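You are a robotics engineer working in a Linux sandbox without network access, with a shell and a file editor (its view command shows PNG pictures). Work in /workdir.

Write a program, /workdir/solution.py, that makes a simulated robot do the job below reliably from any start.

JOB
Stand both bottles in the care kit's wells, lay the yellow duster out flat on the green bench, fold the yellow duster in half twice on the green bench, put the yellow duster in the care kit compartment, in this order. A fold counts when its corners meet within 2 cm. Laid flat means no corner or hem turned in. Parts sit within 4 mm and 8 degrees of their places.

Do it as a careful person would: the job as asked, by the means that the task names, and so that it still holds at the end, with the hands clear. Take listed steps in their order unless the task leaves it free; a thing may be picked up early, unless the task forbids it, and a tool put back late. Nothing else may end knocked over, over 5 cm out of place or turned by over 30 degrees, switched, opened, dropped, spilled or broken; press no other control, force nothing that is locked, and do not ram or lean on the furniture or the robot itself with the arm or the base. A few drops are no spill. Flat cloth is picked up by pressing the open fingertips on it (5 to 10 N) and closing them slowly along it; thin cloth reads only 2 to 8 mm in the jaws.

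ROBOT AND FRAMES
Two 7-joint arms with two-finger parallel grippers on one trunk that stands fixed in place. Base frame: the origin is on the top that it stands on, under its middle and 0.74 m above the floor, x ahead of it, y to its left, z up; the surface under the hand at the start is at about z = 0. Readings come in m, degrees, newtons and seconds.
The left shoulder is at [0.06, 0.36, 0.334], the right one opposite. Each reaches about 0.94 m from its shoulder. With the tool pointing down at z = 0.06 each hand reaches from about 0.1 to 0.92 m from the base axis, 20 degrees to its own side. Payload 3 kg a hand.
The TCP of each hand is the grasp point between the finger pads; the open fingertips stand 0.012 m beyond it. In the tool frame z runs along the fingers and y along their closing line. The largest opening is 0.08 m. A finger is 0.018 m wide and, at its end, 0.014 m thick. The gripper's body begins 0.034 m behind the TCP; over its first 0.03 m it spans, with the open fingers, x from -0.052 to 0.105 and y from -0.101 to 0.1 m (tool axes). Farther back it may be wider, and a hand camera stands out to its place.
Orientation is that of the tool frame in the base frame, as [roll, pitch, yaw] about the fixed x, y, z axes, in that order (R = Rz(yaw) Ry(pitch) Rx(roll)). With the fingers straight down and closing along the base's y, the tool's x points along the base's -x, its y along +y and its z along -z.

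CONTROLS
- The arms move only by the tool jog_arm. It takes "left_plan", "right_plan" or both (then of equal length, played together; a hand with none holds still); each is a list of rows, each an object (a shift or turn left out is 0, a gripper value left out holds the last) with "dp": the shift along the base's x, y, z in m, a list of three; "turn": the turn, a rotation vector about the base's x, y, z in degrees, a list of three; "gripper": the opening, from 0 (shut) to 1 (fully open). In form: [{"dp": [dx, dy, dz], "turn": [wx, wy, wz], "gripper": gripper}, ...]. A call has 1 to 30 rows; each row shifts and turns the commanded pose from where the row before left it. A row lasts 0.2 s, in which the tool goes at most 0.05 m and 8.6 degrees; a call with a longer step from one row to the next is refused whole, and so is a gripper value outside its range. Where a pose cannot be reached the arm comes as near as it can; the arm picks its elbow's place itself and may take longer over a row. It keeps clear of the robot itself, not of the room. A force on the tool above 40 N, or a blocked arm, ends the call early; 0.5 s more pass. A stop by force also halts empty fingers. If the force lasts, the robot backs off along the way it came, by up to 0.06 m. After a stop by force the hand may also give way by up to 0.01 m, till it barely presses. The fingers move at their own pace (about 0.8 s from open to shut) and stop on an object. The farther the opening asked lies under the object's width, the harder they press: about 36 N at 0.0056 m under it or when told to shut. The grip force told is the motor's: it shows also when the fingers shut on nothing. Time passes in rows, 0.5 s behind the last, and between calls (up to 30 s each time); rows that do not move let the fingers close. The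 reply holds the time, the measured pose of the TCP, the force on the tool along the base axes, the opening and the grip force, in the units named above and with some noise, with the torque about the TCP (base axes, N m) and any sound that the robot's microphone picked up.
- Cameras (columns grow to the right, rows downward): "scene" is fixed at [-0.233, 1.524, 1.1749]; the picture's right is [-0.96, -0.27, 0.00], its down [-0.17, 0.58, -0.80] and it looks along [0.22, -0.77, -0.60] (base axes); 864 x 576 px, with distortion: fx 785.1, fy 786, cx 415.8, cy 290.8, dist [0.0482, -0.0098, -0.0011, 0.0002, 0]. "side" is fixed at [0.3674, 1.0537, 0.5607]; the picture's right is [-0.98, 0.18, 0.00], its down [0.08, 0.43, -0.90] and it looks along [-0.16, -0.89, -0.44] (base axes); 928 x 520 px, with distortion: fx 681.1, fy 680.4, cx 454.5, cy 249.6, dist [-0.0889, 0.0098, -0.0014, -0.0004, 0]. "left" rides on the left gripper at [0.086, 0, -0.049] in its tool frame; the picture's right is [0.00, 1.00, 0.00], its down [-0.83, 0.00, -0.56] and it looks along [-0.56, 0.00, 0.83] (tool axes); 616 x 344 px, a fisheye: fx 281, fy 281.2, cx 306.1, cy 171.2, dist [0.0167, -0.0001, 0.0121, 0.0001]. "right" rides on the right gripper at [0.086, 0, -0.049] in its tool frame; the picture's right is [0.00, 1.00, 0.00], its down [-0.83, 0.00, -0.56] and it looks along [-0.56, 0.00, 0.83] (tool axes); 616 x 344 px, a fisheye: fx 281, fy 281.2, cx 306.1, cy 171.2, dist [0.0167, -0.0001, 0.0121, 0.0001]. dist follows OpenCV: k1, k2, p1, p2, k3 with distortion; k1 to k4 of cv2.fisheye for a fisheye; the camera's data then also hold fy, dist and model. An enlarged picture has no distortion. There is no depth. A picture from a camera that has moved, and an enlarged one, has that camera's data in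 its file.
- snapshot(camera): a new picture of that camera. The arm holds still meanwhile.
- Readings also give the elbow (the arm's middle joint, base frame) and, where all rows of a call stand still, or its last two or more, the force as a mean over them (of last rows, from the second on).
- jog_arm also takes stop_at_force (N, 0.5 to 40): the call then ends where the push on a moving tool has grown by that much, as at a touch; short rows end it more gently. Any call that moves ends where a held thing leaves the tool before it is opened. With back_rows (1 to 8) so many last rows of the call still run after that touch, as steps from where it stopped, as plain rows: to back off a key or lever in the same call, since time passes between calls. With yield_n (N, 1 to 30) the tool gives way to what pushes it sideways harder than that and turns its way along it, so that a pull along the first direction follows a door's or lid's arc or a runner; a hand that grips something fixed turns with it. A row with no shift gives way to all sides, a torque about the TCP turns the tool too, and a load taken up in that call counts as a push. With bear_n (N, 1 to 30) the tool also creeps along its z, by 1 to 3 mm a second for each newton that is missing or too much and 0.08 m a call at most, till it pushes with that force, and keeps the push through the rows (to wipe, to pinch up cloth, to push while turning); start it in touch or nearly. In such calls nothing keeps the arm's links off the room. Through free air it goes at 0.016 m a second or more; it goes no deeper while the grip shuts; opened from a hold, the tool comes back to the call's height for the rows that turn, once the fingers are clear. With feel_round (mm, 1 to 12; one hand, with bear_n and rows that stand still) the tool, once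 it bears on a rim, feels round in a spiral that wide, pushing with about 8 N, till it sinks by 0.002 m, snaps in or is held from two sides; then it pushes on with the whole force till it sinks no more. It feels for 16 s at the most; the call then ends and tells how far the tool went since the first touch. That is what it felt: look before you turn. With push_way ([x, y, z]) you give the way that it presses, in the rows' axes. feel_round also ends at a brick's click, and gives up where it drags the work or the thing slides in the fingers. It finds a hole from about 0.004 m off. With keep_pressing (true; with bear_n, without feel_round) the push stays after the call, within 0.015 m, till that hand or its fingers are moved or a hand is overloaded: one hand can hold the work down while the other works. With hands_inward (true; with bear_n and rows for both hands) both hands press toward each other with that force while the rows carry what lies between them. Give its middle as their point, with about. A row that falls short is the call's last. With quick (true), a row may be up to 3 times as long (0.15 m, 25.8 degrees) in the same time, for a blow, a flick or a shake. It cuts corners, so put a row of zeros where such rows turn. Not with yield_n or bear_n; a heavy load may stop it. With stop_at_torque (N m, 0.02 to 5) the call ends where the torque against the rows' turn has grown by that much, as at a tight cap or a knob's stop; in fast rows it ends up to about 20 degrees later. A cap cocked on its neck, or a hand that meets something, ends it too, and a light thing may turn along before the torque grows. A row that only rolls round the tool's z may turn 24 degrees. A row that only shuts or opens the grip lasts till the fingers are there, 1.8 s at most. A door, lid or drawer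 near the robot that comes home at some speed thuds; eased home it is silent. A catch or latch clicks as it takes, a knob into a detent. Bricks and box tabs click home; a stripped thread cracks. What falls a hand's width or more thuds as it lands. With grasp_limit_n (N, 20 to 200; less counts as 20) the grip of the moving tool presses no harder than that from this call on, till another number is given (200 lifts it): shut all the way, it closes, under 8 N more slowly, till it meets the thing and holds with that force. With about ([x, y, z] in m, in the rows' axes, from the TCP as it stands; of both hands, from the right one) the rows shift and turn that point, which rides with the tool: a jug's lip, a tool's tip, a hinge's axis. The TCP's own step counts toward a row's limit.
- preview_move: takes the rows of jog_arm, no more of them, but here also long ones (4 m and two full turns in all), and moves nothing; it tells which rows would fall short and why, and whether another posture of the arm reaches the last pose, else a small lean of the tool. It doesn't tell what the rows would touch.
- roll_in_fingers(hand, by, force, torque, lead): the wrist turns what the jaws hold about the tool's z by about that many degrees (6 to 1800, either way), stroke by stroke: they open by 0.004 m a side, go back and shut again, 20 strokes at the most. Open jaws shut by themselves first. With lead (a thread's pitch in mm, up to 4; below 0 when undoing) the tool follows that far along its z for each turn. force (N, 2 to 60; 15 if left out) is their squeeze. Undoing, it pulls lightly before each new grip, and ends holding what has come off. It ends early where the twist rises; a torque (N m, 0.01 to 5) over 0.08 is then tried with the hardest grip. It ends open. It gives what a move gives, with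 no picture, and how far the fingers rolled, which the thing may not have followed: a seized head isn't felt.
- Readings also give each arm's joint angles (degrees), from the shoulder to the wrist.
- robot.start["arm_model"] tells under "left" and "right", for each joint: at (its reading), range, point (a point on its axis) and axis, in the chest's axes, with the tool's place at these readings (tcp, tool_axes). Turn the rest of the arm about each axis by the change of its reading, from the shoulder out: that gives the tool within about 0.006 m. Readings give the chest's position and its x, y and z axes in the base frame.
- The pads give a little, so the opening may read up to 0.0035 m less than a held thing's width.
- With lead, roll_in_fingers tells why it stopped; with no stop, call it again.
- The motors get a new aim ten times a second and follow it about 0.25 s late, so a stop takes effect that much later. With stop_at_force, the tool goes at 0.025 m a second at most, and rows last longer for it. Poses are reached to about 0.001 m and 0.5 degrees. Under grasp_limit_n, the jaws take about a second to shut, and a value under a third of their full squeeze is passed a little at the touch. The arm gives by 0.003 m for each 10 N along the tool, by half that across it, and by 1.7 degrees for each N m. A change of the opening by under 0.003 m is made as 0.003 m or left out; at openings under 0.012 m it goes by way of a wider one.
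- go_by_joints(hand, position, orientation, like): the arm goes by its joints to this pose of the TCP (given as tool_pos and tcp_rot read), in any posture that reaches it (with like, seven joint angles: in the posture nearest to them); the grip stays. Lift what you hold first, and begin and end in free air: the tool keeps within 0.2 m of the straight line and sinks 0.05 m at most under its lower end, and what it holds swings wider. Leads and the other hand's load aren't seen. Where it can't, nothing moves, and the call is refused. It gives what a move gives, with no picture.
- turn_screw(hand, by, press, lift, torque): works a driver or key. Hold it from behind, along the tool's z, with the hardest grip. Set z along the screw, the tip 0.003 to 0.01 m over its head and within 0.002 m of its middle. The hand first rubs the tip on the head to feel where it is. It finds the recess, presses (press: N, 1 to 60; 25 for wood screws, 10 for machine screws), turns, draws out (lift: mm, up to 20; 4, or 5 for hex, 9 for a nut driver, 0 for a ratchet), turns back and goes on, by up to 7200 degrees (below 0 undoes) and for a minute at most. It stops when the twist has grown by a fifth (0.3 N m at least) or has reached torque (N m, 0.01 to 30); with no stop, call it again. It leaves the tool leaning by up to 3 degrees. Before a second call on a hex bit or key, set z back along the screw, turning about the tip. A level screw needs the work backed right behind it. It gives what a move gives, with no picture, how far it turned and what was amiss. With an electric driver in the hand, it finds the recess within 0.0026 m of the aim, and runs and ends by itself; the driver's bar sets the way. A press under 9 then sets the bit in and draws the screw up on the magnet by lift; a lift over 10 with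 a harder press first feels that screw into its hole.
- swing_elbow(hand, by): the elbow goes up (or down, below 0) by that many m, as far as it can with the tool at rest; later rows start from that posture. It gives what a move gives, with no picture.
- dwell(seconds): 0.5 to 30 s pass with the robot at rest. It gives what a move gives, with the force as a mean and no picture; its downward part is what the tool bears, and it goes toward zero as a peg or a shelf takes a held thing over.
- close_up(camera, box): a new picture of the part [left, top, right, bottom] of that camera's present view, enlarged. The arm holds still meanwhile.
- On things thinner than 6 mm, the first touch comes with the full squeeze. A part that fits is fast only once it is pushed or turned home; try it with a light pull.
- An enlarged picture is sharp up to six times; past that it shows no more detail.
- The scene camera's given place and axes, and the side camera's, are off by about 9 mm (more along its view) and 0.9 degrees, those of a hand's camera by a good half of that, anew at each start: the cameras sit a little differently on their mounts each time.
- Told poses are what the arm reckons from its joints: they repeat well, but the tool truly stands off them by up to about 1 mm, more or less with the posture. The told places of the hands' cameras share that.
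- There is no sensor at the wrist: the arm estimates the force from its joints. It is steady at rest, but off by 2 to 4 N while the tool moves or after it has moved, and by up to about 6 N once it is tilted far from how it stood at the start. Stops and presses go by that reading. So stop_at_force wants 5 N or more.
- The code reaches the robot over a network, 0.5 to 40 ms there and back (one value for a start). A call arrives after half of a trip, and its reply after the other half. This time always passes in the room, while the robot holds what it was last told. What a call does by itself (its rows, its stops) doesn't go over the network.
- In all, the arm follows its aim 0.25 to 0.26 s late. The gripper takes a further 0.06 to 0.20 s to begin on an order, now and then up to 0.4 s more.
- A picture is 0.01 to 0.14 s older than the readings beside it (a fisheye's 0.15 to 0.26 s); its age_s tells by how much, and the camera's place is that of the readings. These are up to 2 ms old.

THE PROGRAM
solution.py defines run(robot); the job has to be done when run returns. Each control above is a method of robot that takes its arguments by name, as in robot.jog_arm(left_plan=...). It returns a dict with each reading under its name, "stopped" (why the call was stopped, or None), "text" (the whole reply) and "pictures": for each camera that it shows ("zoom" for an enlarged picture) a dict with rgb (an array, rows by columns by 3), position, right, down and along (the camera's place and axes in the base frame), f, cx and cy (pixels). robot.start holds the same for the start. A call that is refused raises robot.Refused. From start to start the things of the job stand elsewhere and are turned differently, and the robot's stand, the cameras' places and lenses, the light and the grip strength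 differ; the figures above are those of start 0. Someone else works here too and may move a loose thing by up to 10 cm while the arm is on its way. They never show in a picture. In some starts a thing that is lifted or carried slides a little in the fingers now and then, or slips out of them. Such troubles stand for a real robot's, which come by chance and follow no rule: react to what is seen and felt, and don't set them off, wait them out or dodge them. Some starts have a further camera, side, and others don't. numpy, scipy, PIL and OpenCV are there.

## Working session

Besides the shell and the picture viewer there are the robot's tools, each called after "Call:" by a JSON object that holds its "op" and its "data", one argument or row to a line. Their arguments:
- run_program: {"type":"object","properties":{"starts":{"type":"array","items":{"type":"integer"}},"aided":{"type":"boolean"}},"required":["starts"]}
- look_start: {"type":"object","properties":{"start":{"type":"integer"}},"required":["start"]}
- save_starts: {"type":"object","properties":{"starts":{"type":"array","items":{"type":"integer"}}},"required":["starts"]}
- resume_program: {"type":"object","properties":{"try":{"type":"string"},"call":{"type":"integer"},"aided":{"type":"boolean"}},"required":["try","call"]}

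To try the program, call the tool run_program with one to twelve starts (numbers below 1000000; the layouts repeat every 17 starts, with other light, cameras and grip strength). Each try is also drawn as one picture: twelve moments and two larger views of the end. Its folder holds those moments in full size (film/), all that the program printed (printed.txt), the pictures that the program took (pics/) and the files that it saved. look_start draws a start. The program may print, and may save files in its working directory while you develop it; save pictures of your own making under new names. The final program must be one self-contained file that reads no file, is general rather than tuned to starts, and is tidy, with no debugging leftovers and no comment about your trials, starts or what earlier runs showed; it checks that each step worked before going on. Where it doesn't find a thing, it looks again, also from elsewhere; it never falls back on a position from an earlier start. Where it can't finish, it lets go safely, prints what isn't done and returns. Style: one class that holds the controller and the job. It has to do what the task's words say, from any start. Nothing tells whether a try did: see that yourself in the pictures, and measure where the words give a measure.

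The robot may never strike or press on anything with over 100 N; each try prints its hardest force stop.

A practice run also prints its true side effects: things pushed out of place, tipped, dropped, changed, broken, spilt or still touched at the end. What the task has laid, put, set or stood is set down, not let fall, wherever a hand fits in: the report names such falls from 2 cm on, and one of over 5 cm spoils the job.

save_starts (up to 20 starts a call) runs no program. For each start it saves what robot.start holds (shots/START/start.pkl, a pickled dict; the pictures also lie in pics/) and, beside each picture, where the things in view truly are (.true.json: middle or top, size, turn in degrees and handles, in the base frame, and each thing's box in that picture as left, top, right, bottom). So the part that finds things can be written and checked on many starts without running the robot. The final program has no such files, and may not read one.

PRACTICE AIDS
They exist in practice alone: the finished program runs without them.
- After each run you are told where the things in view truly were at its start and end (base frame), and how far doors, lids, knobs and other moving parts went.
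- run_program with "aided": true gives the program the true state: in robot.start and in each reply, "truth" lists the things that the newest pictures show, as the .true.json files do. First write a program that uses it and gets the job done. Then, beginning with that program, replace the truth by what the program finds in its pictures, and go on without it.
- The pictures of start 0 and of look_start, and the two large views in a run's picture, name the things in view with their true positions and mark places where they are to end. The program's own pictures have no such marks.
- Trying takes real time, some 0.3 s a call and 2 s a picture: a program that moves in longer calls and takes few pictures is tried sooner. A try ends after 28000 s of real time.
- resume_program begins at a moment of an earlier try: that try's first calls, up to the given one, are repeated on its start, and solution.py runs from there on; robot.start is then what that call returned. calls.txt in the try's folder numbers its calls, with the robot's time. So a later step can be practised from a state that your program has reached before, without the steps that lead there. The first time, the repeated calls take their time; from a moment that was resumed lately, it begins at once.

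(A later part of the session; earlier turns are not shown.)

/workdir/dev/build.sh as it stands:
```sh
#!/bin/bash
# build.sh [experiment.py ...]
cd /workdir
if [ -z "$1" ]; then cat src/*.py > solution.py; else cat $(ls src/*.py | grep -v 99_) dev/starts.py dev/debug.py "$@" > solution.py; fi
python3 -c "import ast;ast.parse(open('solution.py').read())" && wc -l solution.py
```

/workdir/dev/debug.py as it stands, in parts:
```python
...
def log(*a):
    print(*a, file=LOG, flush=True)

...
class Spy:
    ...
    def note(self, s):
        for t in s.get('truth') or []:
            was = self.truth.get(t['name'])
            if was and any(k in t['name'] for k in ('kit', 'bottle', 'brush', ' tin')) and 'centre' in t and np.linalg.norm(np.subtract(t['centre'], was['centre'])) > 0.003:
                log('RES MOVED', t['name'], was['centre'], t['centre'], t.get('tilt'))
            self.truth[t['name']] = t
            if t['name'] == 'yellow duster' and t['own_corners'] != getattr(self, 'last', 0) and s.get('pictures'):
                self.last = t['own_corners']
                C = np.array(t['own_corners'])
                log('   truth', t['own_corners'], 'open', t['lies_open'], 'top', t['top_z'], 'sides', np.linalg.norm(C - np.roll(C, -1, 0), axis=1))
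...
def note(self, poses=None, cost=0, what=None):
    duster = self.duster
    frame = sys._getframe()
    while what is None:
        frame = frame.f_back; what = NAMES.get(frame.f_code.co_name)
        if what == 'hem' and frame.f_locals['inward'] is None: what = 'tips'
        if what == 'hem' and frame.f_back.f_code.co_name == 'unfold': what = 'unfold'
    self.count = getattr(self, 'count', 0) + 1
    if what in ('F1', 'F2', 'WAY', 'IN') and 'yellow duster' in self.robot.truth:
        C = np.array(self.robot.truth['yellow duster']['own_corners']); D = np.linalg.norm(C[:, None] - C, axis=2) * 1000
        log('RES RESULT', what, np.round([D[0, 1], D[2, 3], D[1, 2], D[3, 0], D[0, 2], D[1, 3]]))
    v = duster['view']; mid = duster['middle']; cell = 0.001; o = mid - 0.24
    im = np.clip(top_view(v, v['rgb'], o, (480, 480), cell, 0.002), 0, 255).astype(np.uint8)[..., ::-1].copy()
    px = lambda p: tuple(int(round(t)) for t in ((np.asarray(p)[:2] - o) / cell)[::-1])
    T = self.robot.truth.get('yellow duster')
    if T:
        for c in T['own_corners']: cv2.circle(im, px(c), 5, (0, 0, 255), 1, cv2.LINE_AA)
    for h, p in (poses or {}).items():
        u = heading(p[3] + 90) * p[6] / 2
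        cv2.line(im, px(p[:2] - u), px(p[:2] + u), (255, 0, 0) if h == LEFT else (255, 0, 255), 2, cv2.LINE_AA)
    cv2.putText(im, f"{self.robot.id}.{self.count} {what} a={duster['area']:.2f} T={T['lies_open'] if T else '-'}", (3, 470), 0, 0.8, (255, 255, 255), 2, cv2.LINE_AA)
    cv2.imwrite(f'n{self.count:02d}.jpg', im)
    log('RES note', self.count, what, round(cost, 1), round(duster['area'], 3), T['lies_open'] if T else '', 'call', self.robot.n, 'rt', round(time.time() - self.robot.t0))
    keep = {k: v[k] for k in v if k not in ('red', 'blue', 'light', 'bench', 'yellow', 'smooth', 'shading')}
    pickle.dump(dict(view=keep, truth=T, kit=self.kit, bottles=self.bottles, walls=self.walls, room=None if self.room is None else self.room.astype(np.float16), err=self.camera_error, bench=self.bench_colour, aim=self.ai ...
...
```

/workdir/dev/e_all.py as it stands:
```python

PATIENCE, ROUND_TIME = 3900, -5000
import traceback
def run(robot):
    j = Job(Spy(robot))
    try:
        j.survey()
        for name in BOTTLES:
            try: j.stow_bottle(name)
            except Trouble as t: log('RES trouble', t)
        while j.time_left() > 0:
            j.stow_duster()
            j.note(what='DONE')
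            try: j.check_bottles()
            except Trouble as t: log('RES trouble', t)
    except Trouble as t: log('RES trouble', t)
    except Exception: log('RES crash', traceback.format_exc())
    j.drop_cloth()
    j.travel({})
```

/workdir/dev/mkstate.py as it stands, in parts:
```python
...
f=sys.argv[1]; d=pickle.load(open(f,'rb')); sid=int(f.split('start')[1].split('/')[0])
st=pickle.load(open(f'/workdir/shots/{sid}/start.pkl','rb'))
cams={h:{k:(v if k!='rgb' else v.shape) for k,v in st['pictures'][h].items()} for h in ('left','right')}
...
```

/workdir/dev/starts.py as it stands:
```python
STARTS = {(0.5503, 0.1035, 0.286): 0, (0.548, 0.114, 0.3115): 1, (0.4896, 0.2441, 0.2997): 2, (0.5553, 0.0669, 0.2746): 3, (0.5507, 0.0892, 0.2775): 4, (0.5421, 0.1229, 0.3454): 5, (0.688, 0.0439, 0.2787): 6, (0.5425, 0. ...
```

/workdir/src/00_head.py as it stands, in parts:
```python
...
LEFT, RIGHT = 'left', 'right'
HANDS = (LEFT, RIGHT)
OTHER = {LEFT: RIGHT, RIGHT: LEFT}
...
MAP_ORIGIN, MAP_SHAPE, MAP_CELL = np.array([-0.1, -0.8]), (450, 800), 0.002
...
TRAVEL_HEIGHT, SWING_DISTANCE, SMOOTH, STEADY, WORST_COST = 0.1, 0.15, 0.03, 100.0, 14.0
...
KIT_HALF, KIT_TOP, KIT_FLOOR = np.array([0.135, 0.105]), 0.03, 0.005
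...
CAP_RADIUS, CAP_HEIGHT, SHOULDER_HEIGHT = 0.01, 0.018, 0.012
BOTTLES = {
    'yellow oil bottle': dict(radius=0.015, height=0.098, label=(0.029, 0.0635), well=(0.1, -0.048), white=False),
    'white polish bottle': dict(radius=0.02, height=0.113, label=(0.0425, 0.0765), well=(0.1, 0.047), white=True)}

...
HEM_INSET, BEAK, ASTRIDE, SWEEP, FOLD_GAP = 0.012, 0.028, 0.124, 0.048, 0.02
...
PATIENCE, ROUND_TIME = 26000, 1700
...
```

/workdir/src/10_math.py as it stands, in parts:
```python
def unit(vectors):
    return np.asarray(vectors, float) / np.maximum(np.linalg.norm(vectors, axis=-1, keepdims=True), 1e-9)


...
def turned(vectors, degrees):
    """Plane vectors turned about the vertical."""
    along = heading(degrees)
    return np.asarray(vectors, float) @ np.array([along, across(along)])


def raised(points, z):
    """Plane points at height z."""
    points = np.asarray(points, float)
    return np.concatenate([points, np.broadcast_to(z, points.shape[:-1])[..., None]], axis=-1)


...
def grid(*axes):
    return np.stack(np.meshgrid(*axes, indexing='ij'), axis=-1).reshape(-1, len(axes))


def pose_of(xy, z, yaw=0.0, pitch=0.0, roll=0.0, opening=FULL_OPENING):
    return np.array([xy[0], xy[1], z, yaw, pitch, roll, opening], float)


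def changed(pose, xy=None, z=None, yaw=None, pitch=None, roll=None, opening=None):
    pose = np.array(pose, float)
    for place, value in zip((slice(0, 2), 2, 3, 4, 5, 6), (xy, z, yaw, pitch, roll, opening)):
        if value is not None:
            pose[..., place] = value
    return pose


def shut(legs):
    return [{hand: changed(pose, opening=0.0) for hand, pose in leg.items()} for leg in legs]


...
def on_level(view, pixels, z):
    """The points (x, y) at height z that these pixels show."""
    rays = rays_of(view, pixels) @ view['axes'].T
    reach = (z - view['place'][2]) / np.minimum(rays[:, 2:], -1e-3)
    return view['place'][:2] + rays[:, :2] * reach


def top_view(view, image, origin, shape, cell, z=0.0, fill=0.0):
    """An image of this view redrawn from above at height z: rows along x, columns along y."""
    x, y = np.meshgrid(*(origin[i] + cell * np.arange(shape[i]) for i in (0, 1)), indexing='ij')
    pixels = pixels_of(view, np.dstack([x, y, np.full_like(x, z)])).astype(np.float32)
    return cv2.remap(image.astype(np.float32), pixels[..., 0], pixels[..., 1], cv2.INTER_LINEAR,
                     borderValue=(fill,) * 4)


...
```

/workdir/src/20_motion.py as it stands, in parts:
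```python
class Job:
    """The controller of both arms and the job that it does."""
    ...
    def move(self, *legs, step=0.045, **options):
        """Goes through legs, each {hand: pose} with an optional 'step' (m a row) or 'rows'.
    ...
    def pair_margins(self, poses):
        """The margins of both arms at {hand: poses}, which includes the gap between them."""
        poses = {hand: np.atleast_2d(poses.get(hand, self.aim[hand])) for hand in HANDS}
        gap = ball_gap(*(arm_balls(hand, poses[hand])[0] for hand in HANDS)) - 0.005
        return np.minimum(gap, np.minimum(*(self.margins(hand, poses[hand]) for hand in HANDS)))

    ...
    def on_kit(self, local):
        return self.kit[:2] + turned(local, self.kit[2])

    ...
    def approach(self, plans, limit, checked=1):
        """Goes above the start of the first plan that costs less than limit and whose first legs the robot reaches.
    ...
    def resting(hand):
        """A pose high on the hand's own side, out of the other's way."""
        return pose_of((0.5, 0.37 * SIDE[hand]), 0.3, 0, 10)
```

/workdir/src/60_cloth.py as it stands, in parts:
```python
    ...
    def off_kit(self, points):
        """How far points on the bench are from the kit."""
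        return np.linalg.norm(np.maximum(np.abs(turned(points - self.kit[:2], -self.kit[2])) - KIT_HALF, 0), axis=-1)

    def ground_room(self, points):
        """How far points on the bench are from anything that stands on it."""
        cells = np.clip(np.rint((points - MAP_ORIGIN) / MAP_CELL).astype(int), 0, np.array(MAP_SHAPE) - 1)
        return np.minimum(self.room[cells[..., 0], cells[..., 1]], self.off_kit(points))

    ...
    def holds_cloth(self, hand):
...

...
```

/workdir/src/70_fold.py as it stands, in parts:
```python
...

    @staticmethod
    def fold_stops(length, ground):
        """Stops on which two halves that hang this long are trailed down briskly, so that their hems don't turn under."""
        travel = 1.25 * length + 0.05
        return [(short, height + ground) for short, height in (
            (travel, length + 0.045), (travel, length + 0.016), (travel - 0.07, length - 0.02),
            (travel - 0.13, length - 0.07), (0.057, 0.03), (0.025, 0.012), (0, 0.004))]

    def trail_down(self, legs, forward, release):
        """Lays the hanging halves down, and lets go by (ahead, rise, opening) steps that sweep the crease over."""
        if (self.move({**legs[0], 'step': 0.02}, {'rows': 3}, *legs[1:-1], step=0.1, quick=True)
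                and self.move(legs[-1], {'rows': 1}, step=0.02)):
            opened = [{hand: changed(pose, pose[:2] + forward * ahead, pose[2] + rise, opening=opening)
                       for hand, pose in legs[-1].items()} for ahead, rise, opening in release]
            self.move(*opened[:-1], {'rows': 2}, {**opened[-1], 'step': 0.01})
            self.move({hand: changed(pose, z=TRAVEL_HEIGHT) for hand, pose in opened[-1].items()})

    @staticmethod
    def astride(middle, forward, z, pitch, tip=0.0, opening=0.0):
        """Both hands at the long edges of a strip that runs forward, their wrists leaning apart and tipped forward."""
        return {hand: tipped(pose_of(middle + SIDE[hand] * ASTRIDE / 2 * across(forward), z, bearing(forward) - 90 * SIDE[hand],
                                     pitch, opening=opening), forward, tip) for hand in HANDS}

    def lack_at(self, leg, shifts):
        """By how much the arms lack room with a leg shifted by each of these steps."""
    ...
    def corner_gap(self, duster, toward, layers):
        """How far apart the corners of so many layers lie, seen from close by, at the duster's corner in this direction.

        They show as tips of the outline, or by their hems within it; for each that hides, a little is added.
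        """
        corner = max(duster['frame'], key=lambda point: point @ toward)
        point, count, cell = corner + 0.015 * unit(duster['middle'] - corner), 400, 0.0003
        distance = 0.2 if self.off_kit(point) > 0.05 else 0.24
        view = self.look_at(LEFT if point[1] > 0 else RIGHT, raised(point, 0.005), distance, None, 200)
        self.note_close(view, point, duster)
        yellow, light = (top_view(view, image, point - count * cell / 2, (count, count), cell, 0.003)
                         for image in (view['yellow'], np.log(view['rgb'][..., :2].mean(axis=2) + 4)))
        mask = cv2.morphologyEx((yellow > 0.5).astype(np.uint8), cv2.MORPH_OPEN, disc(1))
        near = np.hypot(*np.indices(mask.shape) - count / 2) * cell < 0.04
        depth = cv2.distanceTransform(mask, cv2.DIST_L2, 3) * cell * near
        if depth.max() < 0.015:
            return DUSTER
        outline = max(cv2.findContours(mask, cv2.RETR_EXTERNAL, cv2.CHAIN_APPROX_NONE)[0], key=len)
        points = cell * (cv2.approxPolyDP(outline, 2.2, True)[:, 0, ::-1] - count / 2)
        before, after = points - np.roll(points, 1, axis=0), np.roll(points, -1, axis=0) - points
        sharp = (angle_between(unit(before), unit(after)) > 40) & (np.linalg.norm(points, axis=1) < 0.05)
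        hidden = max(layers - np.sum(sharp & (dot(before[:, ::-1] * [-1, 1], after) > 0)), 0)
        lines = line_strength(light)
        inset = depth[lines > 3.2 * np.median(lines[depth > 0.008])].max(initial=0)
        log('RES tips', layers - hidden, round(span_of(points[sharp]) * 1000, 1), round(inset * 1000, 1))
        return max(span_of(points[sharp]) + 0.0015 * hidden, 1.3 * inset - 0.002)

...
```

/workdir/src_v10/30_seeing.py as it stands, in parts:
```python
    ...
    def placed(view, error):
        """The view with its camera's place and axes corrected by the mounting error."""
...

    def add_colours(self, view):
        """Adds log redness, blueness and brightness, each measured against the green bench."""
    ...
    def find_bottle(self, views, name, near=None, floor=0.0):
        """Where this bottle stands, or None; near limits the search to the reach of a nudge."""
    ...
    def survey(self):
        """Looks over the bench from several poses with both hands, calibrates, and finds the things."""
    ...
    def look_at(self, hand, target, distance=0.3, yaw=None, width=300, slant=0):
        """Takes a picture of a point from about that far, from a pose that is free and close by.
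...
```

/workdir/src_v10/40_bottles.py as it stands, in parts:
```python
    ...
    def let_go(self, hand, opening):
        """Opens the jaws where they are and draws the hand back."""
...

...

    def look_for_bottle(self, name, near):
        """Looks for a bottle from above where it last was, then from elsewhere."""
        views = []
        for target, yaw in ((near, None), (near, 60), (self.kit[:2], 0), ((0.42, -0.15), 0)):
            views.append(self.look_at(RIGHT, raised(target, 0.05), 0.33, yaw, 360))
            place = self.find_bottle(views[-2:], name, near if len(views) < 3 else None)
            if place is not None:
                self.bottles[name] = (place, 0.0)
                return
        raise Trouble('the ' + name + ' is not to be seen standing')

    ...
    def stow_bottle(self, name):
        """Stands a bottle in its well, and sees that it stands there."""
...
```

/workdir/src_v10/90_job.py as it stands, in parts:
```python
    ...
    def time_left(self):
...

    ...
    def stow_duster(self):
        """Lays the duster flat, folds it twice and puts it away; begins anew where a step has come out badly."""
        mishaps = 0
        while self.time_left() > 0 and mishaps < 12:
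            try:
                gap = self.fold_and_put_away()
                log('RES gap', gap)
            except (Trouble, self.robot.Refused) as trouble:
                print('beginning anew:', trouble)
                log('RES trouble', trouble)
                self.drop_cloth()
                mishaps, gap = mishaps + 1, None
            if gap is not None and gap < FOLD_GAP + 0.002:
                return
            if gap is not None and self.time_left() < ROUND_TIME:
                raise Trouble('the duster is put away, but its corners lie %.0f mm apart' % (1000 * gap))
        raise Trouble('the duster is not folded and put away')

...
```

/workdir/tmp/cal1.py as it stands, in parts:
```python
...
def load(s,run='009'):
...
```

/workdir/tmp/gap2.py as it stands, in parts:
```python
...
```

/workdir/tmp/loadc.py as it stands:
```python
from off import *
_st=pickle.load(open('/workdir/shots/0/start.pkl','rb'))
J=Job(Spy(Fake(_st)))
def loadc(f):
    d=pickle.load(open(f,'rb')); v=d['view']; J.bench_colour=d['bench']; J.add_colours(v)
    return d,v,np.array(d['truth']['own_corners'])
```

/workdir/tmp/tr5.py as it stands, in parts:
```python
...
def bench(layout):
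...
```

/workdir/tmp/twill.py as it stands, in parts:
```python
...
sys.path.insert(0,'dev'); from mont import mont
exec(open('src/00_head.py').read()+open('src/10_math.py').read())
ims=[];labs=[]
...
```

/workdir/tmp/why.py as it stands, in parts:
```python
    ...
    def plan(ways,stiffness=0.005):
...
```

```bash
cd /workdir/tmp; python3 gap2.py | paste - - -
```

```text
2 2.6 6 350/c12 1.0 0.0 3.5999999046325684	2 2.6 7 340/c39 1.0 0.0 3.5999999046325684	2 2.6 7 343/c13 1.0 0.0 3.5999999046325684
2 2.8 4 347/c42 1.0 0.0 3.700000047683716	2 2.8 6 353/c38 1.0 0.0 3.700000047683716	2 3.0 8 343/c26 1.0 0.0 3.799999952316284
2 3.2 2 346/c24 1.0 0.0 4.0	2 3.2 5 342/c26 1.0 0.0 4.0	2 3.2 5 343/c26 2.0 1.3 4.0
2 3.2 7 352/c23 1.0 0.0 4.0	2 3.4 2 353/c38 1.0 0.0 4.099999904632568	2 3.4 24 343/c13 1.0 0.0 4.099999904632568
2 3.6 2 353/c14 1.0 0.0 4.300000190734863	2 3.6 4 353/c14 1.0 0.0 4.300000190734863	2 3.6 4 353/c57 1.0 0.0 4.300000190734863
2 3.7 3 346/c24 1.0 0.0 4.400000095367432	2 3.7 5 355/c35 1.0 0.0 4.400000095367432	2 3.7 6 342/c26 1.0 0.0 4.400000095367432
2 4.0 2 350/c12 1.0 0.0 4.599999904632568	2 4.0 3 347/c42 1.0 0.0 4.599999904632568	2 4.0 4 353/c57 1.0 0.0 4.599999904632568
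2 4.0 5 340/c13 1.0 0.0 4.599999904632568	2 4.0 5 340/c30 1.0 0.0 4.599999904632568	2 4.0 5 346/c45 1.0 0.0 4.599999904632568
2 4.0 6 344/c16 1.0 0.0 4.599999904632568	2 4.0 9 347/c10 2.0 1.5 4.599999904632568	2 4.0 10 355/c08 1.0 0.0 4.599999904632568
2 4.0 24 352/c23 1.0 0.0 4.599999904632568	2 4.1 3 340/c39 1.0 0.0 4.699999809265137	2 4.3 2 354/c23 1.0 0.0 4.800000190734863
2 4.3 3 344/c33 1.0 0.0 4.900000095367432	2 4.3 5 212/c01 1.0 0.0 4.900000095367432	2 4.3 6 341/c28 1.0 0.0 4.900000095367432
2 5.3 4 354/c23 2.0 5.3 5.0	2 5.9 10 341/c28 2.0 5.9 5.199999809265137	2 6.4 6 344/c16 2.0 6.4 5.5
2 6.6 9 355/c35 2.0 6.6 5.5	2 7.3 7 344/c33 2.0 7.3 5.5	2 7.4 8 346/c45 2.0 7.4 5.900000095367432
2 7.5 7 340/c30 2.0 6.7 7.300000190734863	2 9.0 5 340/c13 1.0 0.0 8.399999618530273	2 9.4 9 347/c10 2.0 9.4 5.300000190734863
2 9.6 9 212/c01 2.0 9.6 6.599999904632568	2 10.4 11 355/c08 2.0 10.4 5.099999904632568	2 14.7 14 355/c31 2.0 14.7 10.800000190734863
4 4.5 13 346/c26 1.0 0.0 4.5	4 10.7 10 347/c44 3.0 9.2 5.400000095367432	4 11.5 9 353/c16 2.0 8.5 8.600000381469727
4 12.5 11 353/c40 2.0 9.5 6.400000095367432	4 12.9 13 344/c42 3.0 8.2 11.5	4 13.7 12 344/c35 3.0 12.2 5.699999809265137
4 14.9 19 346/c47 2.0 8.3 13.0	4 15.1 11 353/c23 2.0 8.1 13.199999809265137	4 15.9 12 353/c47 2.0 6.0 13.800000190734863
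4 17.1 39 347/c12 2.0 11.9 14.699999809265137	4 18.7 17 346/c33 3.0 17.2 13.600000381469727	4 19.8 18 212/c03 2.0 16.8 12.300000190734863
4 19.9 22 352/c25 2.0 16.9 8.399999618530273	4 22.2 24 347/c49 4.0 22.2 16.299999237060547	4 22.3 21 355/c37 3.0 20.8 11.5
4 23.9 21 340/c32 3.0 22.4 14.300000190734863	4 24.3 21 212/c03 2.0 21.3 15.600000381469727	4 25.5 24 340/c15 2.0 22.5 17.799999237060547
4 26.7 26 343/c15 4.0 26.7 6.900000095367432	4 26.9 26 353/c59 3.0 25.4 20.100000381469727	4 27.6 30 346/c54 2.0 9.2 22.799999237060547
4 30.6 28 352/c32 3.0 29.1 11.100000381469727	4 32.5 32 347/c19 4.0 32.5 20.899999618530273	
```

```bash
cd /workdir; python3 - <<'E'
def sub(path, old, new):
    s=open(path).read(); assert s.count(old)==1,(path,old,s.count(old)); open(path,'w').write(s.replace(old,new))
sub('src/70_fold.py','unit(after)) > 40)','unit(after)) > 32)')
j='src/90_job.py'
sub(j,'''            if gap is not None and gap < FOLD_GAP + 0.002:
                return
            if gap is not None and self.time_left() < ROUND_TIME:
''','''            if gap is not None and gap < FOLD_GAP:
                return
            if gap is not None and self.time_left() < 3 * ROUND_TIME:
''')
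sub(j,"mishaps < 12","mishaps < 20")
b='src/40_bottles.py'
sub(b,'''    def look_for_bottle(self, name, near):
        """Looks for a bottle from above where it last was, then from elsewhere."""
        views = []
        for target, yaw in ((near, None), (near, 60), (self.kit[:2], 0), ((0.42, -0.15), 0)):
            views.append(self.look_at(RIGHT, raised(target, 0.05), 0.33, yaw, 360))
            place = self.find_bottle(views[-2:], name, near if len(views) < 3 else None)
            if place is not None:
                self.bottles[name] = (place, 0.0)
                return
''','''    def righting_plans(self, bottle, grip, angle):
        """Plans, the cheapest first, that take a lying bottle at this point and stand it on free bench."""
        places = grid(np.arange(0.3, 0.62, 0.06), np.arange(-0.48, 0.1, 0.06))
        room = np.min([self.ground_room(places)] + [np.linalg.norm(places - other, axis=1) - 0.04
                                                    for other, _ in self.bottles.values()], axis=0)
        places = places[np.argsort(np.linalg.norm(places - grip, axis=1) + 10 * np.maximum(0.07 - room, 0))[:8]]
        tracks = []
        for flip, lean, turn, place in itertools.product(range(-360, 361, 180), (0, 15, 30), range(-180, 181, 30), places):
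            way, z = (-1) ** (flip // 180), bottle['radius'] + KIT_FLOOR * (self.off_kit(grip) == 0)
            pick = pose_of(grip, z + 0.001, angle + flip, way * lean, opening=2 * bottle['radius'] + 0.02)
            end = changed(pick, place, bottle['waist'] + 0.006, pick[3] + turn, way * (lean - 90))
            if max(abs(pick[3]), abs(end[3])) < 200:
                tracks.append([pick, *np.linspace(changed(pick, z=0.2), changed(end, z=0.2), 6), end])
        tracks, plans = np.array(tracks), []
        effort = np.abs(tracks[:, -1, 3] - tracks[:, 0, 3]) / 120 + np.abs(tracks[:, -1, 4]) / 30
        for hand in HANDS:
            margins = self.pair_margins({hand: tracks.reshape(-1, 7), OTHER[hand]: self.resting(OTHER[hand])})
            costs = effort + 500 * np.maximum(0.01 - margins, 0).reshape(len(tracks), -1).sum(axis=1)
            plans += [(costs[index], index, [{hand: pose} for pose in tracks[index]]) for index in np.argsort(costs)[:40:10]]
        return sorted(plans, key=lambda plan: plan[0])

    def stand_up(self, name, grip, angle):
        """Takes a lying bottle by its waist, turns it upright and stands it on the bench. Returns where, roughly."""
        bottle = BOTTLES[name]
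        legs = self.approach(self.righting_plans(bottle, grip, angle), 2 * WORST_COST, 8)[1]
        if not legs:
            return grip
        (hand, pick), = legs[0].items()
        if self.move(legs[0], {'rows': 1}, step=0.015):
            self.move(*shut(legs[:1]), {'rows': 2})
        if abs(self.state[hand + '_opening'] - 2 * bottle['radius']) < 0.005 and self.move(*shut(legs[1:]), step=0.02):
            self.move({hand: changed(self.aim[hand], z=self.aim[hand][2] - 0.02)}, step=0.002, stop_at_force=6)
        elif self.holds_cloth(hand):
            self.move({hand: changed(self.aim[hand], z=pick[2])}, step=0.005, stop_at_force=6)
        place = self.aim[hand][:2]
        self.let_go(hand, pick[6])
        self.move({hand: changed(self.aim[hand], z=0.2)})
        return place

    def look_for_bottle(self, name, near):
        """Looks for a bottle from above where it last was, then from elsewhere; stands it up if it has fallen."""
        views, targets = [], [(near, None), (near, 60), (self.kit[:2], 0), ((0.42, -0.15), 0), ((0.45, -0.45), 0)]
        while targets and len(views) < 10:
            target, yaw = targets.pop(0)
            views.append(self.look_at(RIGHT, raised(target, 0.05), 0.33, yaw, 360))
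            fallen = self.find_fallen(views[-1], name, target)
            fallen = fallen and self.find_fallen(self.look_at(RIGHT, raised(fallen[0], 0.02), 0.3), name, fallen[0])
            if fallen:
                near = self.stand_up(name, *fallen)
                targets[:0] = [(near, None), (near, 60)]
                continue
            place = self.find_bottle(views[-2:], name, near) if target is near else self.find_bottle(views[-2:], name)
            if place is not None:
                self.bottles[name] = (place, 0.0)
                return
''')
sub('src/30_seeing.py','''    @staticmethod
    def fit_bottle(''','''    @staticmethod
    def find_fallen(view, name, near):
        """Where this bottle's waist is and where its cap points, if it seems to lie near a point; else None."""
        bottle, count = BOTTLES[name], 200
        origin = near - np.full(2, count * MAP_CELL / 2)
        colour = (view['red'] > 0.05) & (view['light'] > 0.15) & ~view['yellow'] if bottle['white'] else view['yellow']
        body, label = (top_view(view, image & ~view['hidden'], origin, (count, count), MAP_CELL, bottle['radius'])
                       for image in (colour, view['blue'] > 0.2))
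        offsets, found = MAP_CELL * grid(*[np.arange(-45, 46)] * 2).reshape(91, 91, 2), []
        for angle in range(-180, 180, 3):
            along, aside = np.moveaxis(turned(offsets, -angle) + [bottle['waist'], 0], 2, 0)
            scores = 1.0
            for image, low, high in ((body, 0, bottle['label'][0]), (label, *bottle['label']),
                                     (body, bottle['label'][1], bottle['height'] - CAP_HEIGHT - 0.003)):
                outside = np.maximum(np.abs(aside) - bottle['radius'], np.maximum(low - along, along - high))
                kernel = (2.0 * (outside < 0) - (outside < 0.005)) / np.sum(outside < 0)
                scores = scores * np.maximum(cv2.filter2D(image, -1, kernel), 0)
            found.append((scores.max(), np.unravel_index(np.argmax(scores), scores.shape), angle))
        score, cell, angle = max(found)
        log('RES fallen', round(score, 3), origin + MAP_CELL * np.array(cell), angle)
        return (origin + MAP_CELL * np.array(cell), angle) if score > 0.15 else None

    @staticmethod
    def fit_bottle(''')
h='src/00_head.py'
sub(h,"dict(radius=0.015, height=0.098, label=(0.029, 0.0635), well=(0.1, -0.048), white=False)","dict(radius=0.015, height=0.098, waist=0.062, label=(0.029, 0.0635), well=(0.1, -0.048), white=False)")
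sub(h,"dict(radius=0.02, height=0.113, label=(0.0425, 0.0765), well=(0.1, 0.047), white=True)","dict(radius=0.02, height=0.113, waist=0.076, label=(0.0425, 0.0765), well=(0.1, 0.047), white=True)")
d='dev/debug.py'
sub(d,"    duster = self.duster\n    frame","    if sys._getframe(2).f_code.co_name == 'stand_up': return\n    duster = self.duster\n    frame")
E
dev/build.sh dev/e_all.py; cd tmp; python3 gap2.py | tail -23 | cut -d' ' -f1-6 | paste - - - ; cat > fallen.py <<'E'
from loadc import *
import json
from PIL import Image
solution.log=lambda *a:print('   ',*a)
def view(f):
    m=json.load(open(f.replace('.png','.json'))); v=dict(m,rgb=np.array(Image.open(f).convert('RGB')),hand='right'); v=Job.placed(v,np.zeros(6)); J.bench_colour={}; J.add_colours(v); v['hidden']=np.zeros(v['bench'].shape,bool); return v
for f in sys.argv[1:]:
    v=view(f); near=on_level(v,[[v['rgb'].shape[1]/2,v['rgb'].shape[0]/2]],0.05)[0]; print(f[-30:],np.round(v['place'],2)); t=time.time()
    for n in BOTTLES: J.find_fallen(v,n,near)
print(time.time()-t)
E
python3 fallen.py /workdir/runs/076_start209/pics/0[2345]*_zoom.png /workdir/runs/068_start0/pics/0[345]*_zoom.png 2>&1 | paste - - - ; ls /workdir/runs/017_start12/pics /workdir/runs/017_start5/pics | grep png | tr '\n' ' '
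```

```text
2130 solution.py
4 4.5 13 346/c26 1.0 0.0	4 10.7 10 347/c44 3.0 9.2	4 11.2 9 353/c16 3.0 9.7
4 12.5 11 353/c40 2.0 9.5	4 12.9 13 344/c42 3.0 8.2	4 13.7 12 344/c35 3.0 12.2
4 14.9 19 346/c47 2.0 8.3	4 15.1 11 353/c23 2.0 8.1	4 15.9 12 353/c47 3.0 7.3
4 18.7 17 346/c33 3.0 17.2	4 19.8 18 212/c03 2.0 16.8	4 19.9 22 352/c25 2.0 16.9
4 22.2 24 347/c49 4.0 22.2	4 22.3 21 355/c37 3.0 20.8	4 23.9 21 340/c32 3.0 22.4
4 24.3 21 212/c03 2.0 21.3	4 25.5 24 340/c15 2.0 22.5	4 26.7 26 343/c15 4.0 26.7
4 26.9 26 353/c59 3.0 25.4	4 27.6 30 346/c54 2.0 9.2	4 30.6 28 352/c32 3.0 29.1
4 32.5 32 347/c19 4.0 32.5	4 35.4 39 347/c12 2.0 32.4	
076_start209/pics/027_zoom.png [ 0.58 -0.48  0.38]	    RES fallen 0.0 [ 0.383 -0.686] 177	    RES fallen 0.0 [ 0.383 -0.686] 177
076_start209/pics/031_zoom.png [ 0.59 -0.45  0.22]	    RES fallen 0.0 [ 0.394 -0.663] 177	    RES fallen 0.0 [ 0.394 -0.663] 177
076_start209/pics/039_zoom.png [ 0.54 -0.48  0.38]	    RES fallen 0.422 [ 0.643 -0.469] 0	    RES fallen 0.0 [ 0.627 -0.465] 3
076_start209/pics/043_zoom.png [ 0.62 -0.45  0.22]	    RES fallen 0.55 [ 0.637 -0.468] 0	    RES fallen 0.001 [ 0.623 -0.472] 0
076_start209/pics/052_zoom.png [ 0.64 -0.48  0.38]	    RES fallen 0.48 [ 0.638 -0.466] 0	    RES fallen 0.0 [ 0.624 -0.464] 0
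076_start209/pics/056_zoom.png [ 0.63 -0.45  0.22]	    RES fallen 0.539 [ 0.637 -0.467] 0	    RES fallen 0.001 [ 0.623 -0.471] 0
076_start209/pics/058_zoom.png [ 0.65 -0.48  0.38]	    RES fallen 0.475 [ 0.637 -0.465] 0	    RES fallen 0.0 [ 0.623 -0.467] 0
s/068_start0/pics/030_zoom.png [ 0.39 -0.57  0.16]	    RES fallen 0.0 [ 0.507 -0.455] -90	    RES fallen 0.043 [ 0.641 -0.447] 177
s/068_start0/pics/034_zoom.png [ 0.46 -0.49  0.38]	    RES fallen 0.0 [ 0.463 -0.453] -24	    RES fallen 0.016 [ 0.603 -0.455] 153
s/068_start0/pics/036_zoom.png [ 0.41 -0.52  0.19]	    RES fallen 0.067 [ 0.494 -0.459] -150	    RES fallen 0.078 [ 0.626 -0.459] -159
s/068_start0/pics/038_zoom.png [ 0.43 -0.51  0.19]	    RES fallen 0.143 [ 0.484 -0.463] -123	    RES fallen 0.074 [ 0.622 -0.461] -162
s/068_start0/pics/046_zoom.png [ 0.49 -0.46  0.38]	    RES fallen 0.0 [ 0.3   -0.334] 84	    RES fallen 0.005 [ 0.598 -0.456] 144
s/068_start0/pics/048_zoom.png [ 0.49 -0.46  0.38]	    RES fallen 0.0 [ 0.289 -0.671] 177	    RES fallen 0.004 [ 0.597 -0.457] 144
s/068_start0/pics/050_zoom.png [ 0.35 -0.44  0.38]	    RES fallen 0.25 [ 0.261 -0.436] -99	    RES fallen 0.0 [ 0.261 -0.436] -99
s/068_start0/pics/053_zoom.png [ 0.41 -0.15  0.38]	    RES fallen 0.0 [ 0.201 -0.351] 177	    RES fallen 0.0 [ 0.201 -0.351] 177
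s/068_start0/pics/055_zoom.png [ 0.52 -0.47  0.21]	    RES fallen 0.0 [ 0.419 -0.668] 177	    RES fallen 0.143 [ 0.597 -0.47 ] -168
1.7507922649383545		
000_left.png 000_right.png 000_scene.png 000_side.png 002_zoom.png 003_zoom.png 005_zoom.png 006_zoom.png 009_zoom.png 010_zoom.png 012_zoom.png 013_zoom.png 016_zoom.png 023_zoom.png 025_zoom.png 031_zoom.png 036_zoom.png 038_zoom.png 045_zoom.png 048_zoom.png 055_zoom.png 058_zoom.png 060_zoom.png 062_zoom.png 064_zoom.png 067_zoom.png 069_zoom.png 071_zoom.png 086_zoom.png 115_zoom.png 128_zoom.png 146_zoom.png 159_zoom.png 172_zoom.png 185_zoom.png 203_zoom.png 216_zoom.png 233_zoom.png 246_zoom.png 261_zoom.png 273_zoom.png 290_zoom.png 302_zoom.png 324_zoom.png 349_zoom.png 000_left.png 000_right.png 000_scene.png 000_side.png 002_zoom.png 003_zoom.png 005_zoom.png 006_zoom.png 009_zoom.png 010_zoom.png 012_zoom.png 013_zoom.png 016_zoom.png 021_zoom.png 025_zoom.png 028_zoom.png 035_zoom.png 038_zoom.png 045_zoom.png 047_zoom.png 053_zoom.png 056_zoom.png 058_zoom.png 060_zoom.png 066_zoom.png 069_zoom.png 075_zoom.png 089_zoom.png 107_zoom.png 120_zoom.png 133_zoom.png 150_zoom.png 178_zoom.png 192_zoom.png 211_zoom.png 232_zoom.png 261_zoom.png 273_zoom.png 288_zoom.png 303_zoom.png 316_zoom.png 333_zoom.png 352_zoom.png 
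```

```bash
cd /workdir; sed -i "s/for image in (colour, view\['blue'\] > 0.2))/for image in (colour, (view['blue'] > 0.2) \& (view['red'] < 0.45)))/" src/30_seeing.py; dev/build.sh dev/e_all.py; cd tmp; python3 fallen.py /workdir/runs/076_start209/pics/039_zoom.png /workdir/runs/068_start0/pics/05*_zoom.png /workdir/runs/017_start{12,5}/pics/0[567]*_zoom.png 2>&1 | paste - - - ; grep -B3 'RES MOVED white.* 90' /workdir/runs/017_start{12,5}/log.txt | cut -c1-150; cat /workdir/dev/e_bottle.py
```

```text
2130 solution.py
076_start209/pics/039_zoom.png [ 0.54 -0.48  0.38]	    RES fallen 0.422 [ 0.643 -0.469] 0	    RES fallen 0.0 [ 0.627 -0.465] 3
s/068_start0/pics/050_zoom.png [ 0.35 -0.44  0.38]	    RES fallen 0.276 [ 0.261 -0.436] -99	    RES fallen 0.0 [ 0.261 -0.436] -99
s/068_start0/pics/053_zoom.png [ 0.41 -0.15  0.38]	    RES fallen 0.0 [ 0.201 -0.351] 177	    RES fallen 0.0 [ 0.201 -0.351] 177
s/068_start0/pics/055_zoom.png [ 0.52 -0.47  0.21]	    RES fallen 0.0 [ 0.419 -0.668] 177	    RES fallen 0.143 [ 0.597 -0.47 ] -168
/017_start12/pics/055_zoom.png [ 0.38 -0.45  0.38]	    RES fallen 0.0 [ 0.261 -0.479] -15	    RES fallen 0.281 [ 0.505 -0.385] 3
/017_start12/pics/058_zoom.png [ 0.4  -0.4   0.23]	    RES fallen 0.0 [ 0.254 -0.593] 177	    RES fallen 0.249 [ 0.51  -0.383] 3
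/017_start12/pics/060_zoom.png [ 0.43 -0.4   0.38]	    RES fallen 0.003 [ 0.237 -0.474] -6	    RES fallen 0.358 [ 0.503 -0.386] 3
/017_start12/pics/062_zoom.png [ 0.43 -0.4   0.23]	    RES fallen 0.0 [ 0.287 -0.585] 177	    RES fallen 0.299 [ 0.507 -0.385] 3
/017_start12/pics/064_zoom.png [ 0.41 -0.39  0.23]	    RES fallen 0.0 [ 0.27  -0.583] 177	    RES fallen 0.282 [ 0.508 -0.383] 3
/017_start12/pics/067_zoom.png [ 0.45 -0.39  0.38]	    RES fallen 0.0 [ 0.245 -0.475] 57	    RES fallen 0.382 [ 0.503 -0.385] 3
/017_start12/pics/069_zoom.png [ 0.4  -0.4   0.23]	    RES fallen 0.0 [ 0.254 -0.593] 177	    RES fallen 0.256 [ 0.51  -0.383] 3
/017_start12/pics/071_zoom.png [0.34 0.28 0.46]	    RES fallen 0.0 [0.136 0.078] 177	    RES fallen 0.0 [0.136 0.078] 177
s/017_start5/pics/053_zoom.png [ 0.44 -0.34  0.38]	    RES fallen 0.0 [ 0.425 -0.443] 75	    RES fallen 0.263 [ 0.411 -0.473] -102
s/017_start5/pics/056_zoom.png [ 0.37 -0.4   0.23]	    RES fallen 0.0 [ 0.231 -0.621] 177	    RES fallen 0.39 [ 0.409 -0.471] -105
s/017_start5/pics/058_zoom.png [ 0.41 -0.41  0.38]	    RES fallen 0.002 [ 0.217 -0.472] 0	    RES fallen 0.381 [ 0.411 -0.47 ] -102
s/017_start5/pics/060_zoom.png [ 0.38 -0.39  0.23]	    RES fallen 0.0 [ 0.233 -0.606] 177	    RES fallen 0.352 [ 0.409 -0.47 ] -105
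s/017_start5/pics/066_zoom.png [ 0.41 -0.4   0.38]	    RES fallen 0.0 [ 0.211 -0.47 ] 9	    RES fallen 0.375 [ 0.409 -0.47 ] -105
s/017_start5/pics/069_zoom.png [ 0.38 -0.39  0.23]	    RES fallen 0.0 [ 0.232 -0.612] 177	    RES fallen 0.347 [ 0.408 -0.472] -105
s/017_start5/pics/075_zoom.png [0.34 0.28 0.46]	    RES fallen 0.0 [0.138 0.082] 177	    RES fallen 0.0 [0.138 0.082] 177
1.56880521774292		
/workdir/runs/017_start12/log.txt-  #42 jog_arm rt=138 t=56.1 | r3 [0.4624, -0.1595, 0.1095] F=[-0.9, -2.1, 2.4] o=0.0198 g=43.5
/workdir/runs/017_start12/log.txt-  #43 jog_arm rt=147 t=59.3 | r15 [0.3865, -0.4467, 0.1471] F=[0.2, 0.3, 2.2] o=0.0 g=34.5
/workdir/runs/017_start12/log.txt-  !! stopped in row 14 (right hand): the held thing left the tool; the commanded pose is now the measured one [] q=[
/workdir/runs/017_start12/log.txt:RES MOVED white polish bottle [0.463, -0.16, 0.057] [0.485, -0.386, 0.02] 90
--
/workdir/runs/017_start5/log.txt-  #34 jog_arm rt=114 t=45.5 | r3 [0.4962, -0.2425, 0.1086] F=[2.3, -1.5, 3.4] o=0.0205 g=20.8
/workdir/runs/017_start5/log.txt-  #35 jog_arm rt=117 t=47.2 | r13 [0.4327, -0.3472, 0.1473] F=[0.0, 0.5, 1.3] o=0.0 g=16.4
/workdir/runs/017_start5/log.txt-  !! stopped in row 7 (right hand): the held thing left the tool; the commanded pose is now the measured one [] q=[11
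/workdir/runs/017_start5/log.txt:RES MOVED white polish bottle [0.498, -0.243, 0.057] [0.426, -0.363, 0.02] 90
/workdir/runs/017_start5/log.txt-  #36 jog_arm rt=119 t=49.0 | r4 [0.4482, -0.3533, 0.1943] F=[-0.2, -0.4, 0.7] o=0.04 g=0.1
/workdir/runs/017_start5/log.txt:RES MOVED white polish bottle [0.426, -0.363, 0.02] [0.438, -0.372, 0.02] 90
--
/workdir/runs/017_start5/log.txt-  #39 jog_arm rt=127 t=52.3 | l5 [0.5008, 0.3704, 0.2997] F=[-0.8, -3.1, 0.9] o=0.0799 g=0.1 | r5 [0.4686, -0.3503, 0
/workdir/runs/017_start5/log.txt-  #40 close_up rt=128 t=None
/workdir/runs/017_start5/log.txt-  #41 jog_arm rt=130 t=53.8 | r4 [0.448, -0.3404, 0.1094] F=[1.7, -1.6, 2.6] o=0.0599 g=0.0
/workdir/runs/017_start5/log.txt:RES MOVED white polish bottle [0.438, -0.372, 0.02] [0.412, -0.444, 0.02] 90

def run(robot):
    j = Job(Spy(robot))
    j.survey()
    log(j.kit, j.bottles, j.walls, j.camera_error)
    for name in BOTTLES:
        log('PLAN', j.plan_carry(name))
        j.stow_bottle(name)
```

Call:
{"op": "save_starts", "data": {
  "starts": [209]
}}

```text
shots/209: start.pkl, pics/000_scene.true.json, pics/000_right.true.json, pics/000_left.true.json, pics/000_side.true.json
```

```bash
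cd /workdir; cat > dev/mkfallen.py <<'E'
import sys,pickle
sid,name,x,y=int(sys.argv[1]),sys.argv[2],float(sys.argv[3]),float(sys.argv[4])
st=pickle.load(open(f'/workdir/shots/{sid}/start.pkl','rb'))
cams={h:{k:(v if k!='rgb' else v.shape) for k,v in st['pictures'][h].items()} for h in ('left','right')}
open('/workdir/dev/e_fallen.py','w').write(f'''
def run(robot):
    from numpy import array
    spy = Spy(robot)
    spy.start = dict(robot.start, pictures={{h: dict(c, rgb=np.zeros(c['rgb'], np.uint8)) for h, c in {cams!r}.items()}}, arm_model={st['arm_model']!r})
    j = Job(spy)
    j.move({{h: changed(j.aim[h], z=0.3) for h in HANDS}})
    cv2.circle(j.free, np.rint((np.array([{x}, {y}]) - MAP_ORIGIN) / MAP_CELL)[::-1].astype(int).tolist(), 36, 1, -1)
    j.survey()
    name = [n for n in BOTTLES if {name!r} in n][0]
    log('RES', j.bottles); j.bottles.pop(name, None)
    if name.startswith('white'): j.bottles['yellow oil bottle'] = (j.on_kit(BOTTLES['yellow oil bottle']['well']), KIT_FLOOR)
    j.look_for_bottle(name, np.array([{x} - 0.05, {y} + 0.02]))
    j.stow_bottle(name)
''')
E
python3 dev/mkfallen.py 209 oil 0.62 -0.469 2>&1 | tail -1; ls shots | tr '\n' ' '
```

```text
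0 1 10 11 12 13 14 15 16 17 18 19 2 205 207 209 212 3 4 5 6 7 8 9 
```

```bash
cd /workdir; python3 dev/mkfallen.py 209 oil 0.62 -0.469; dev/build.sh dev/e_fallen.py
```

```text
2125 solution.py
```

Call:
{"op": "resume_program", "data": {
  "try": "076_start209",
  "call": 29,
  "aided": true
}}

```text
start 209: the program crashed; ended at 109 s after 54 calls; force stops 0; side effects: none; picture: runs/092_start209/film.png
truly, at the start (base frame, m): wooden care kit middle [0.269, -0.376, 0.015], turned -98.0 degrees; white polish bottle middle [0.496, -0.243, 0.057], turned -149.0 degrees; yellow oil bottle middle [0.595, -0.47, 0.049], turned 140.0 degrees; yellow duster middle [0.328, 0.195, 0.022], its own corners [[0.286, 0.183, 0.001], [0.349, 0.121, 0.001], [0.288, 0.165, 0.001], [0.268, 0.29, 0.007]], 15% lying open; green bench top [0.338, -0.09, 0.0], turned 90.0 degrees; care kit compartment top [0.274, -0.344, 0.005], turned -98.0 degrees; small enamel tin middle [0.675, 0.3, 0.036], turned -120.0 degrees; hand brush middle [0.67, -0.11, 0.039], turned -86.0 degrees; wood stain tin middle [0.66, 0.41, 0.059], turned -80.0 degrees
truly, at the end (base frame, m): wooden care kit middle [0.269, -0.376, 0.015], turned -98.0 degrees; white polish bottle middle [0.496, -0.243, 0.057], turned -149.0 degrees; yellow oil bottle middle [0.62, -0.469, 0.015], turned 91.0 degrees; yellow duster middle [0.328, 0.195, 0.022], its own corners [[0.286, 0.183, 0.001], [0.349, 0.121, 0.001], [0.288, 0.165, 0.001], [0.268, 0.29, 0.007]], 15% lying open; green bench top [0.338, -0.09, 0.0], turned 90.0 degrees; care kit compartment top [0.274, -0.344, 0.005], turned -98.0 degrees; wood stain tin middle [0.66, 0.41, 0.059], turned -80.0 degrees; small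 enamel tin middle [0.675, 0.3, 0.036], turned -120.0 degrees; hand brush middle [0.67, -0.11, 0.039], turned -86.0 degrees
Traceback (most recent call last):
  File "solution.py", line 2124, in run
    j.look_for_bottle(name, np.array([0.62 - 0.05, -0.469 + 0.02]))
    ~~~~~~~~~~~~~~~~~^^^^^^^^^^^^^^^^^^^^^^^^^^^^^^^^^^^^^^^^^^^^^^
  File "solution.py", line 1157, in look_for_bottle
    raise Trouble('the ' + name + ' is not to be seen standing')
<run_path>.Trouble: the yellow oil bottle is not to be seen standing
```

```bash
cd /workdir; grep -E 'RES|option|preview' runs/092_start209/log.txt | cut -c1-230 | head -30
```

```text
RES {'yellow oil bottle': (array([0.369, 0.142]), 0.0), 'white polish bottle': (array([ 0.496, -0.242]), 0.0)}
RES fallen 0.373 [ 0.638 -0.467] 0
RES fallen 0.406 [ 0.64  -0.469] 0
  option 32.2 244 {'right': array([ 0.64 , -0.469,  0.016,  0.   ,  0.   ,  0.   ,  0.05 ])}
RES fallen 0.37 [ 0.638 -0.469] 0
RES fallen 0.408 [ 0.64  -0.467] 3
  option 32.0 236 {'right': array([ 0.64 , -0.467,  0.016,  3.   ,  0.   ,  0.   ,  0.05 ])}
RES fallen 0.376 [ 0.636 -0.467] 0
RES fallen 0.385 [ 0.64  -0.469] 0
  option 32.2 244 {'right': array([ 0.64 , -0.469,  0.016,  0.   ,  0.   ,  0.   ,  0.05 ])}
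RES fallen 0.381 [ 0.638 -0.467] 0
RES fallen 0.401 [ 0.64  -0.467] 0
  option 32.2 244 {'right': array([ 0.64 , -0.467,  0.016,  0.   ,  0.   ,  0.   ,  0.05 ])}
RES fallen 0.375 [ 0.636 -0.469] 0
RES fallen 0.398 [ 0.64  -0.469] 0
  option 32.2 244 {'right': array([ 0.64 , -0.469,  0.016,  0.   ,  0.   ,  0.   ,  0.05 ])}
RES fallen 0.37 [ 0.638 -0.469] 0
RES fallen 0.406 [ 0.64  -0.467] 3
  option 32.0 236 {'right': array([ 0.64 , -0.467,  0.016,  3.   ,  0.   ,  0.   ,  0.05 ])}
RES fallen 0.383 [ 0.638 -0.467] 0
RES fallen 0.395 [ 0.64  -0.467] 0
  option 32.2 244 {'right': array([ 0.64 , -0.467,  0.016,  0.   ,  0.   ,  0.   ,  0.05 ])}
RES fallen 0.385 [ 0.638 -0.467] 0
RES fallen 0.414 [ 0.64  -0.469] 0
  option 32.2 244 {'right': array([ 0.64 , -0.469,  0.016,  0.   ,  0.   ,  0.   ,  0.05 ])}
RES fallen 0.396 [ 0.636 -0.469] 0
RES fallen 0.371 [ 0.64  -0.467] 3
  option 32.0 236 {'right': array([ 0.64 , -0.467,  0.016,  3.   ,  0.   ,  0.   ,  0.05 ])}
RES fallen 0.395 [ 0.636 -0.467] 0
RES fallen 0.388 [ 0.642 -0.469] 0
```

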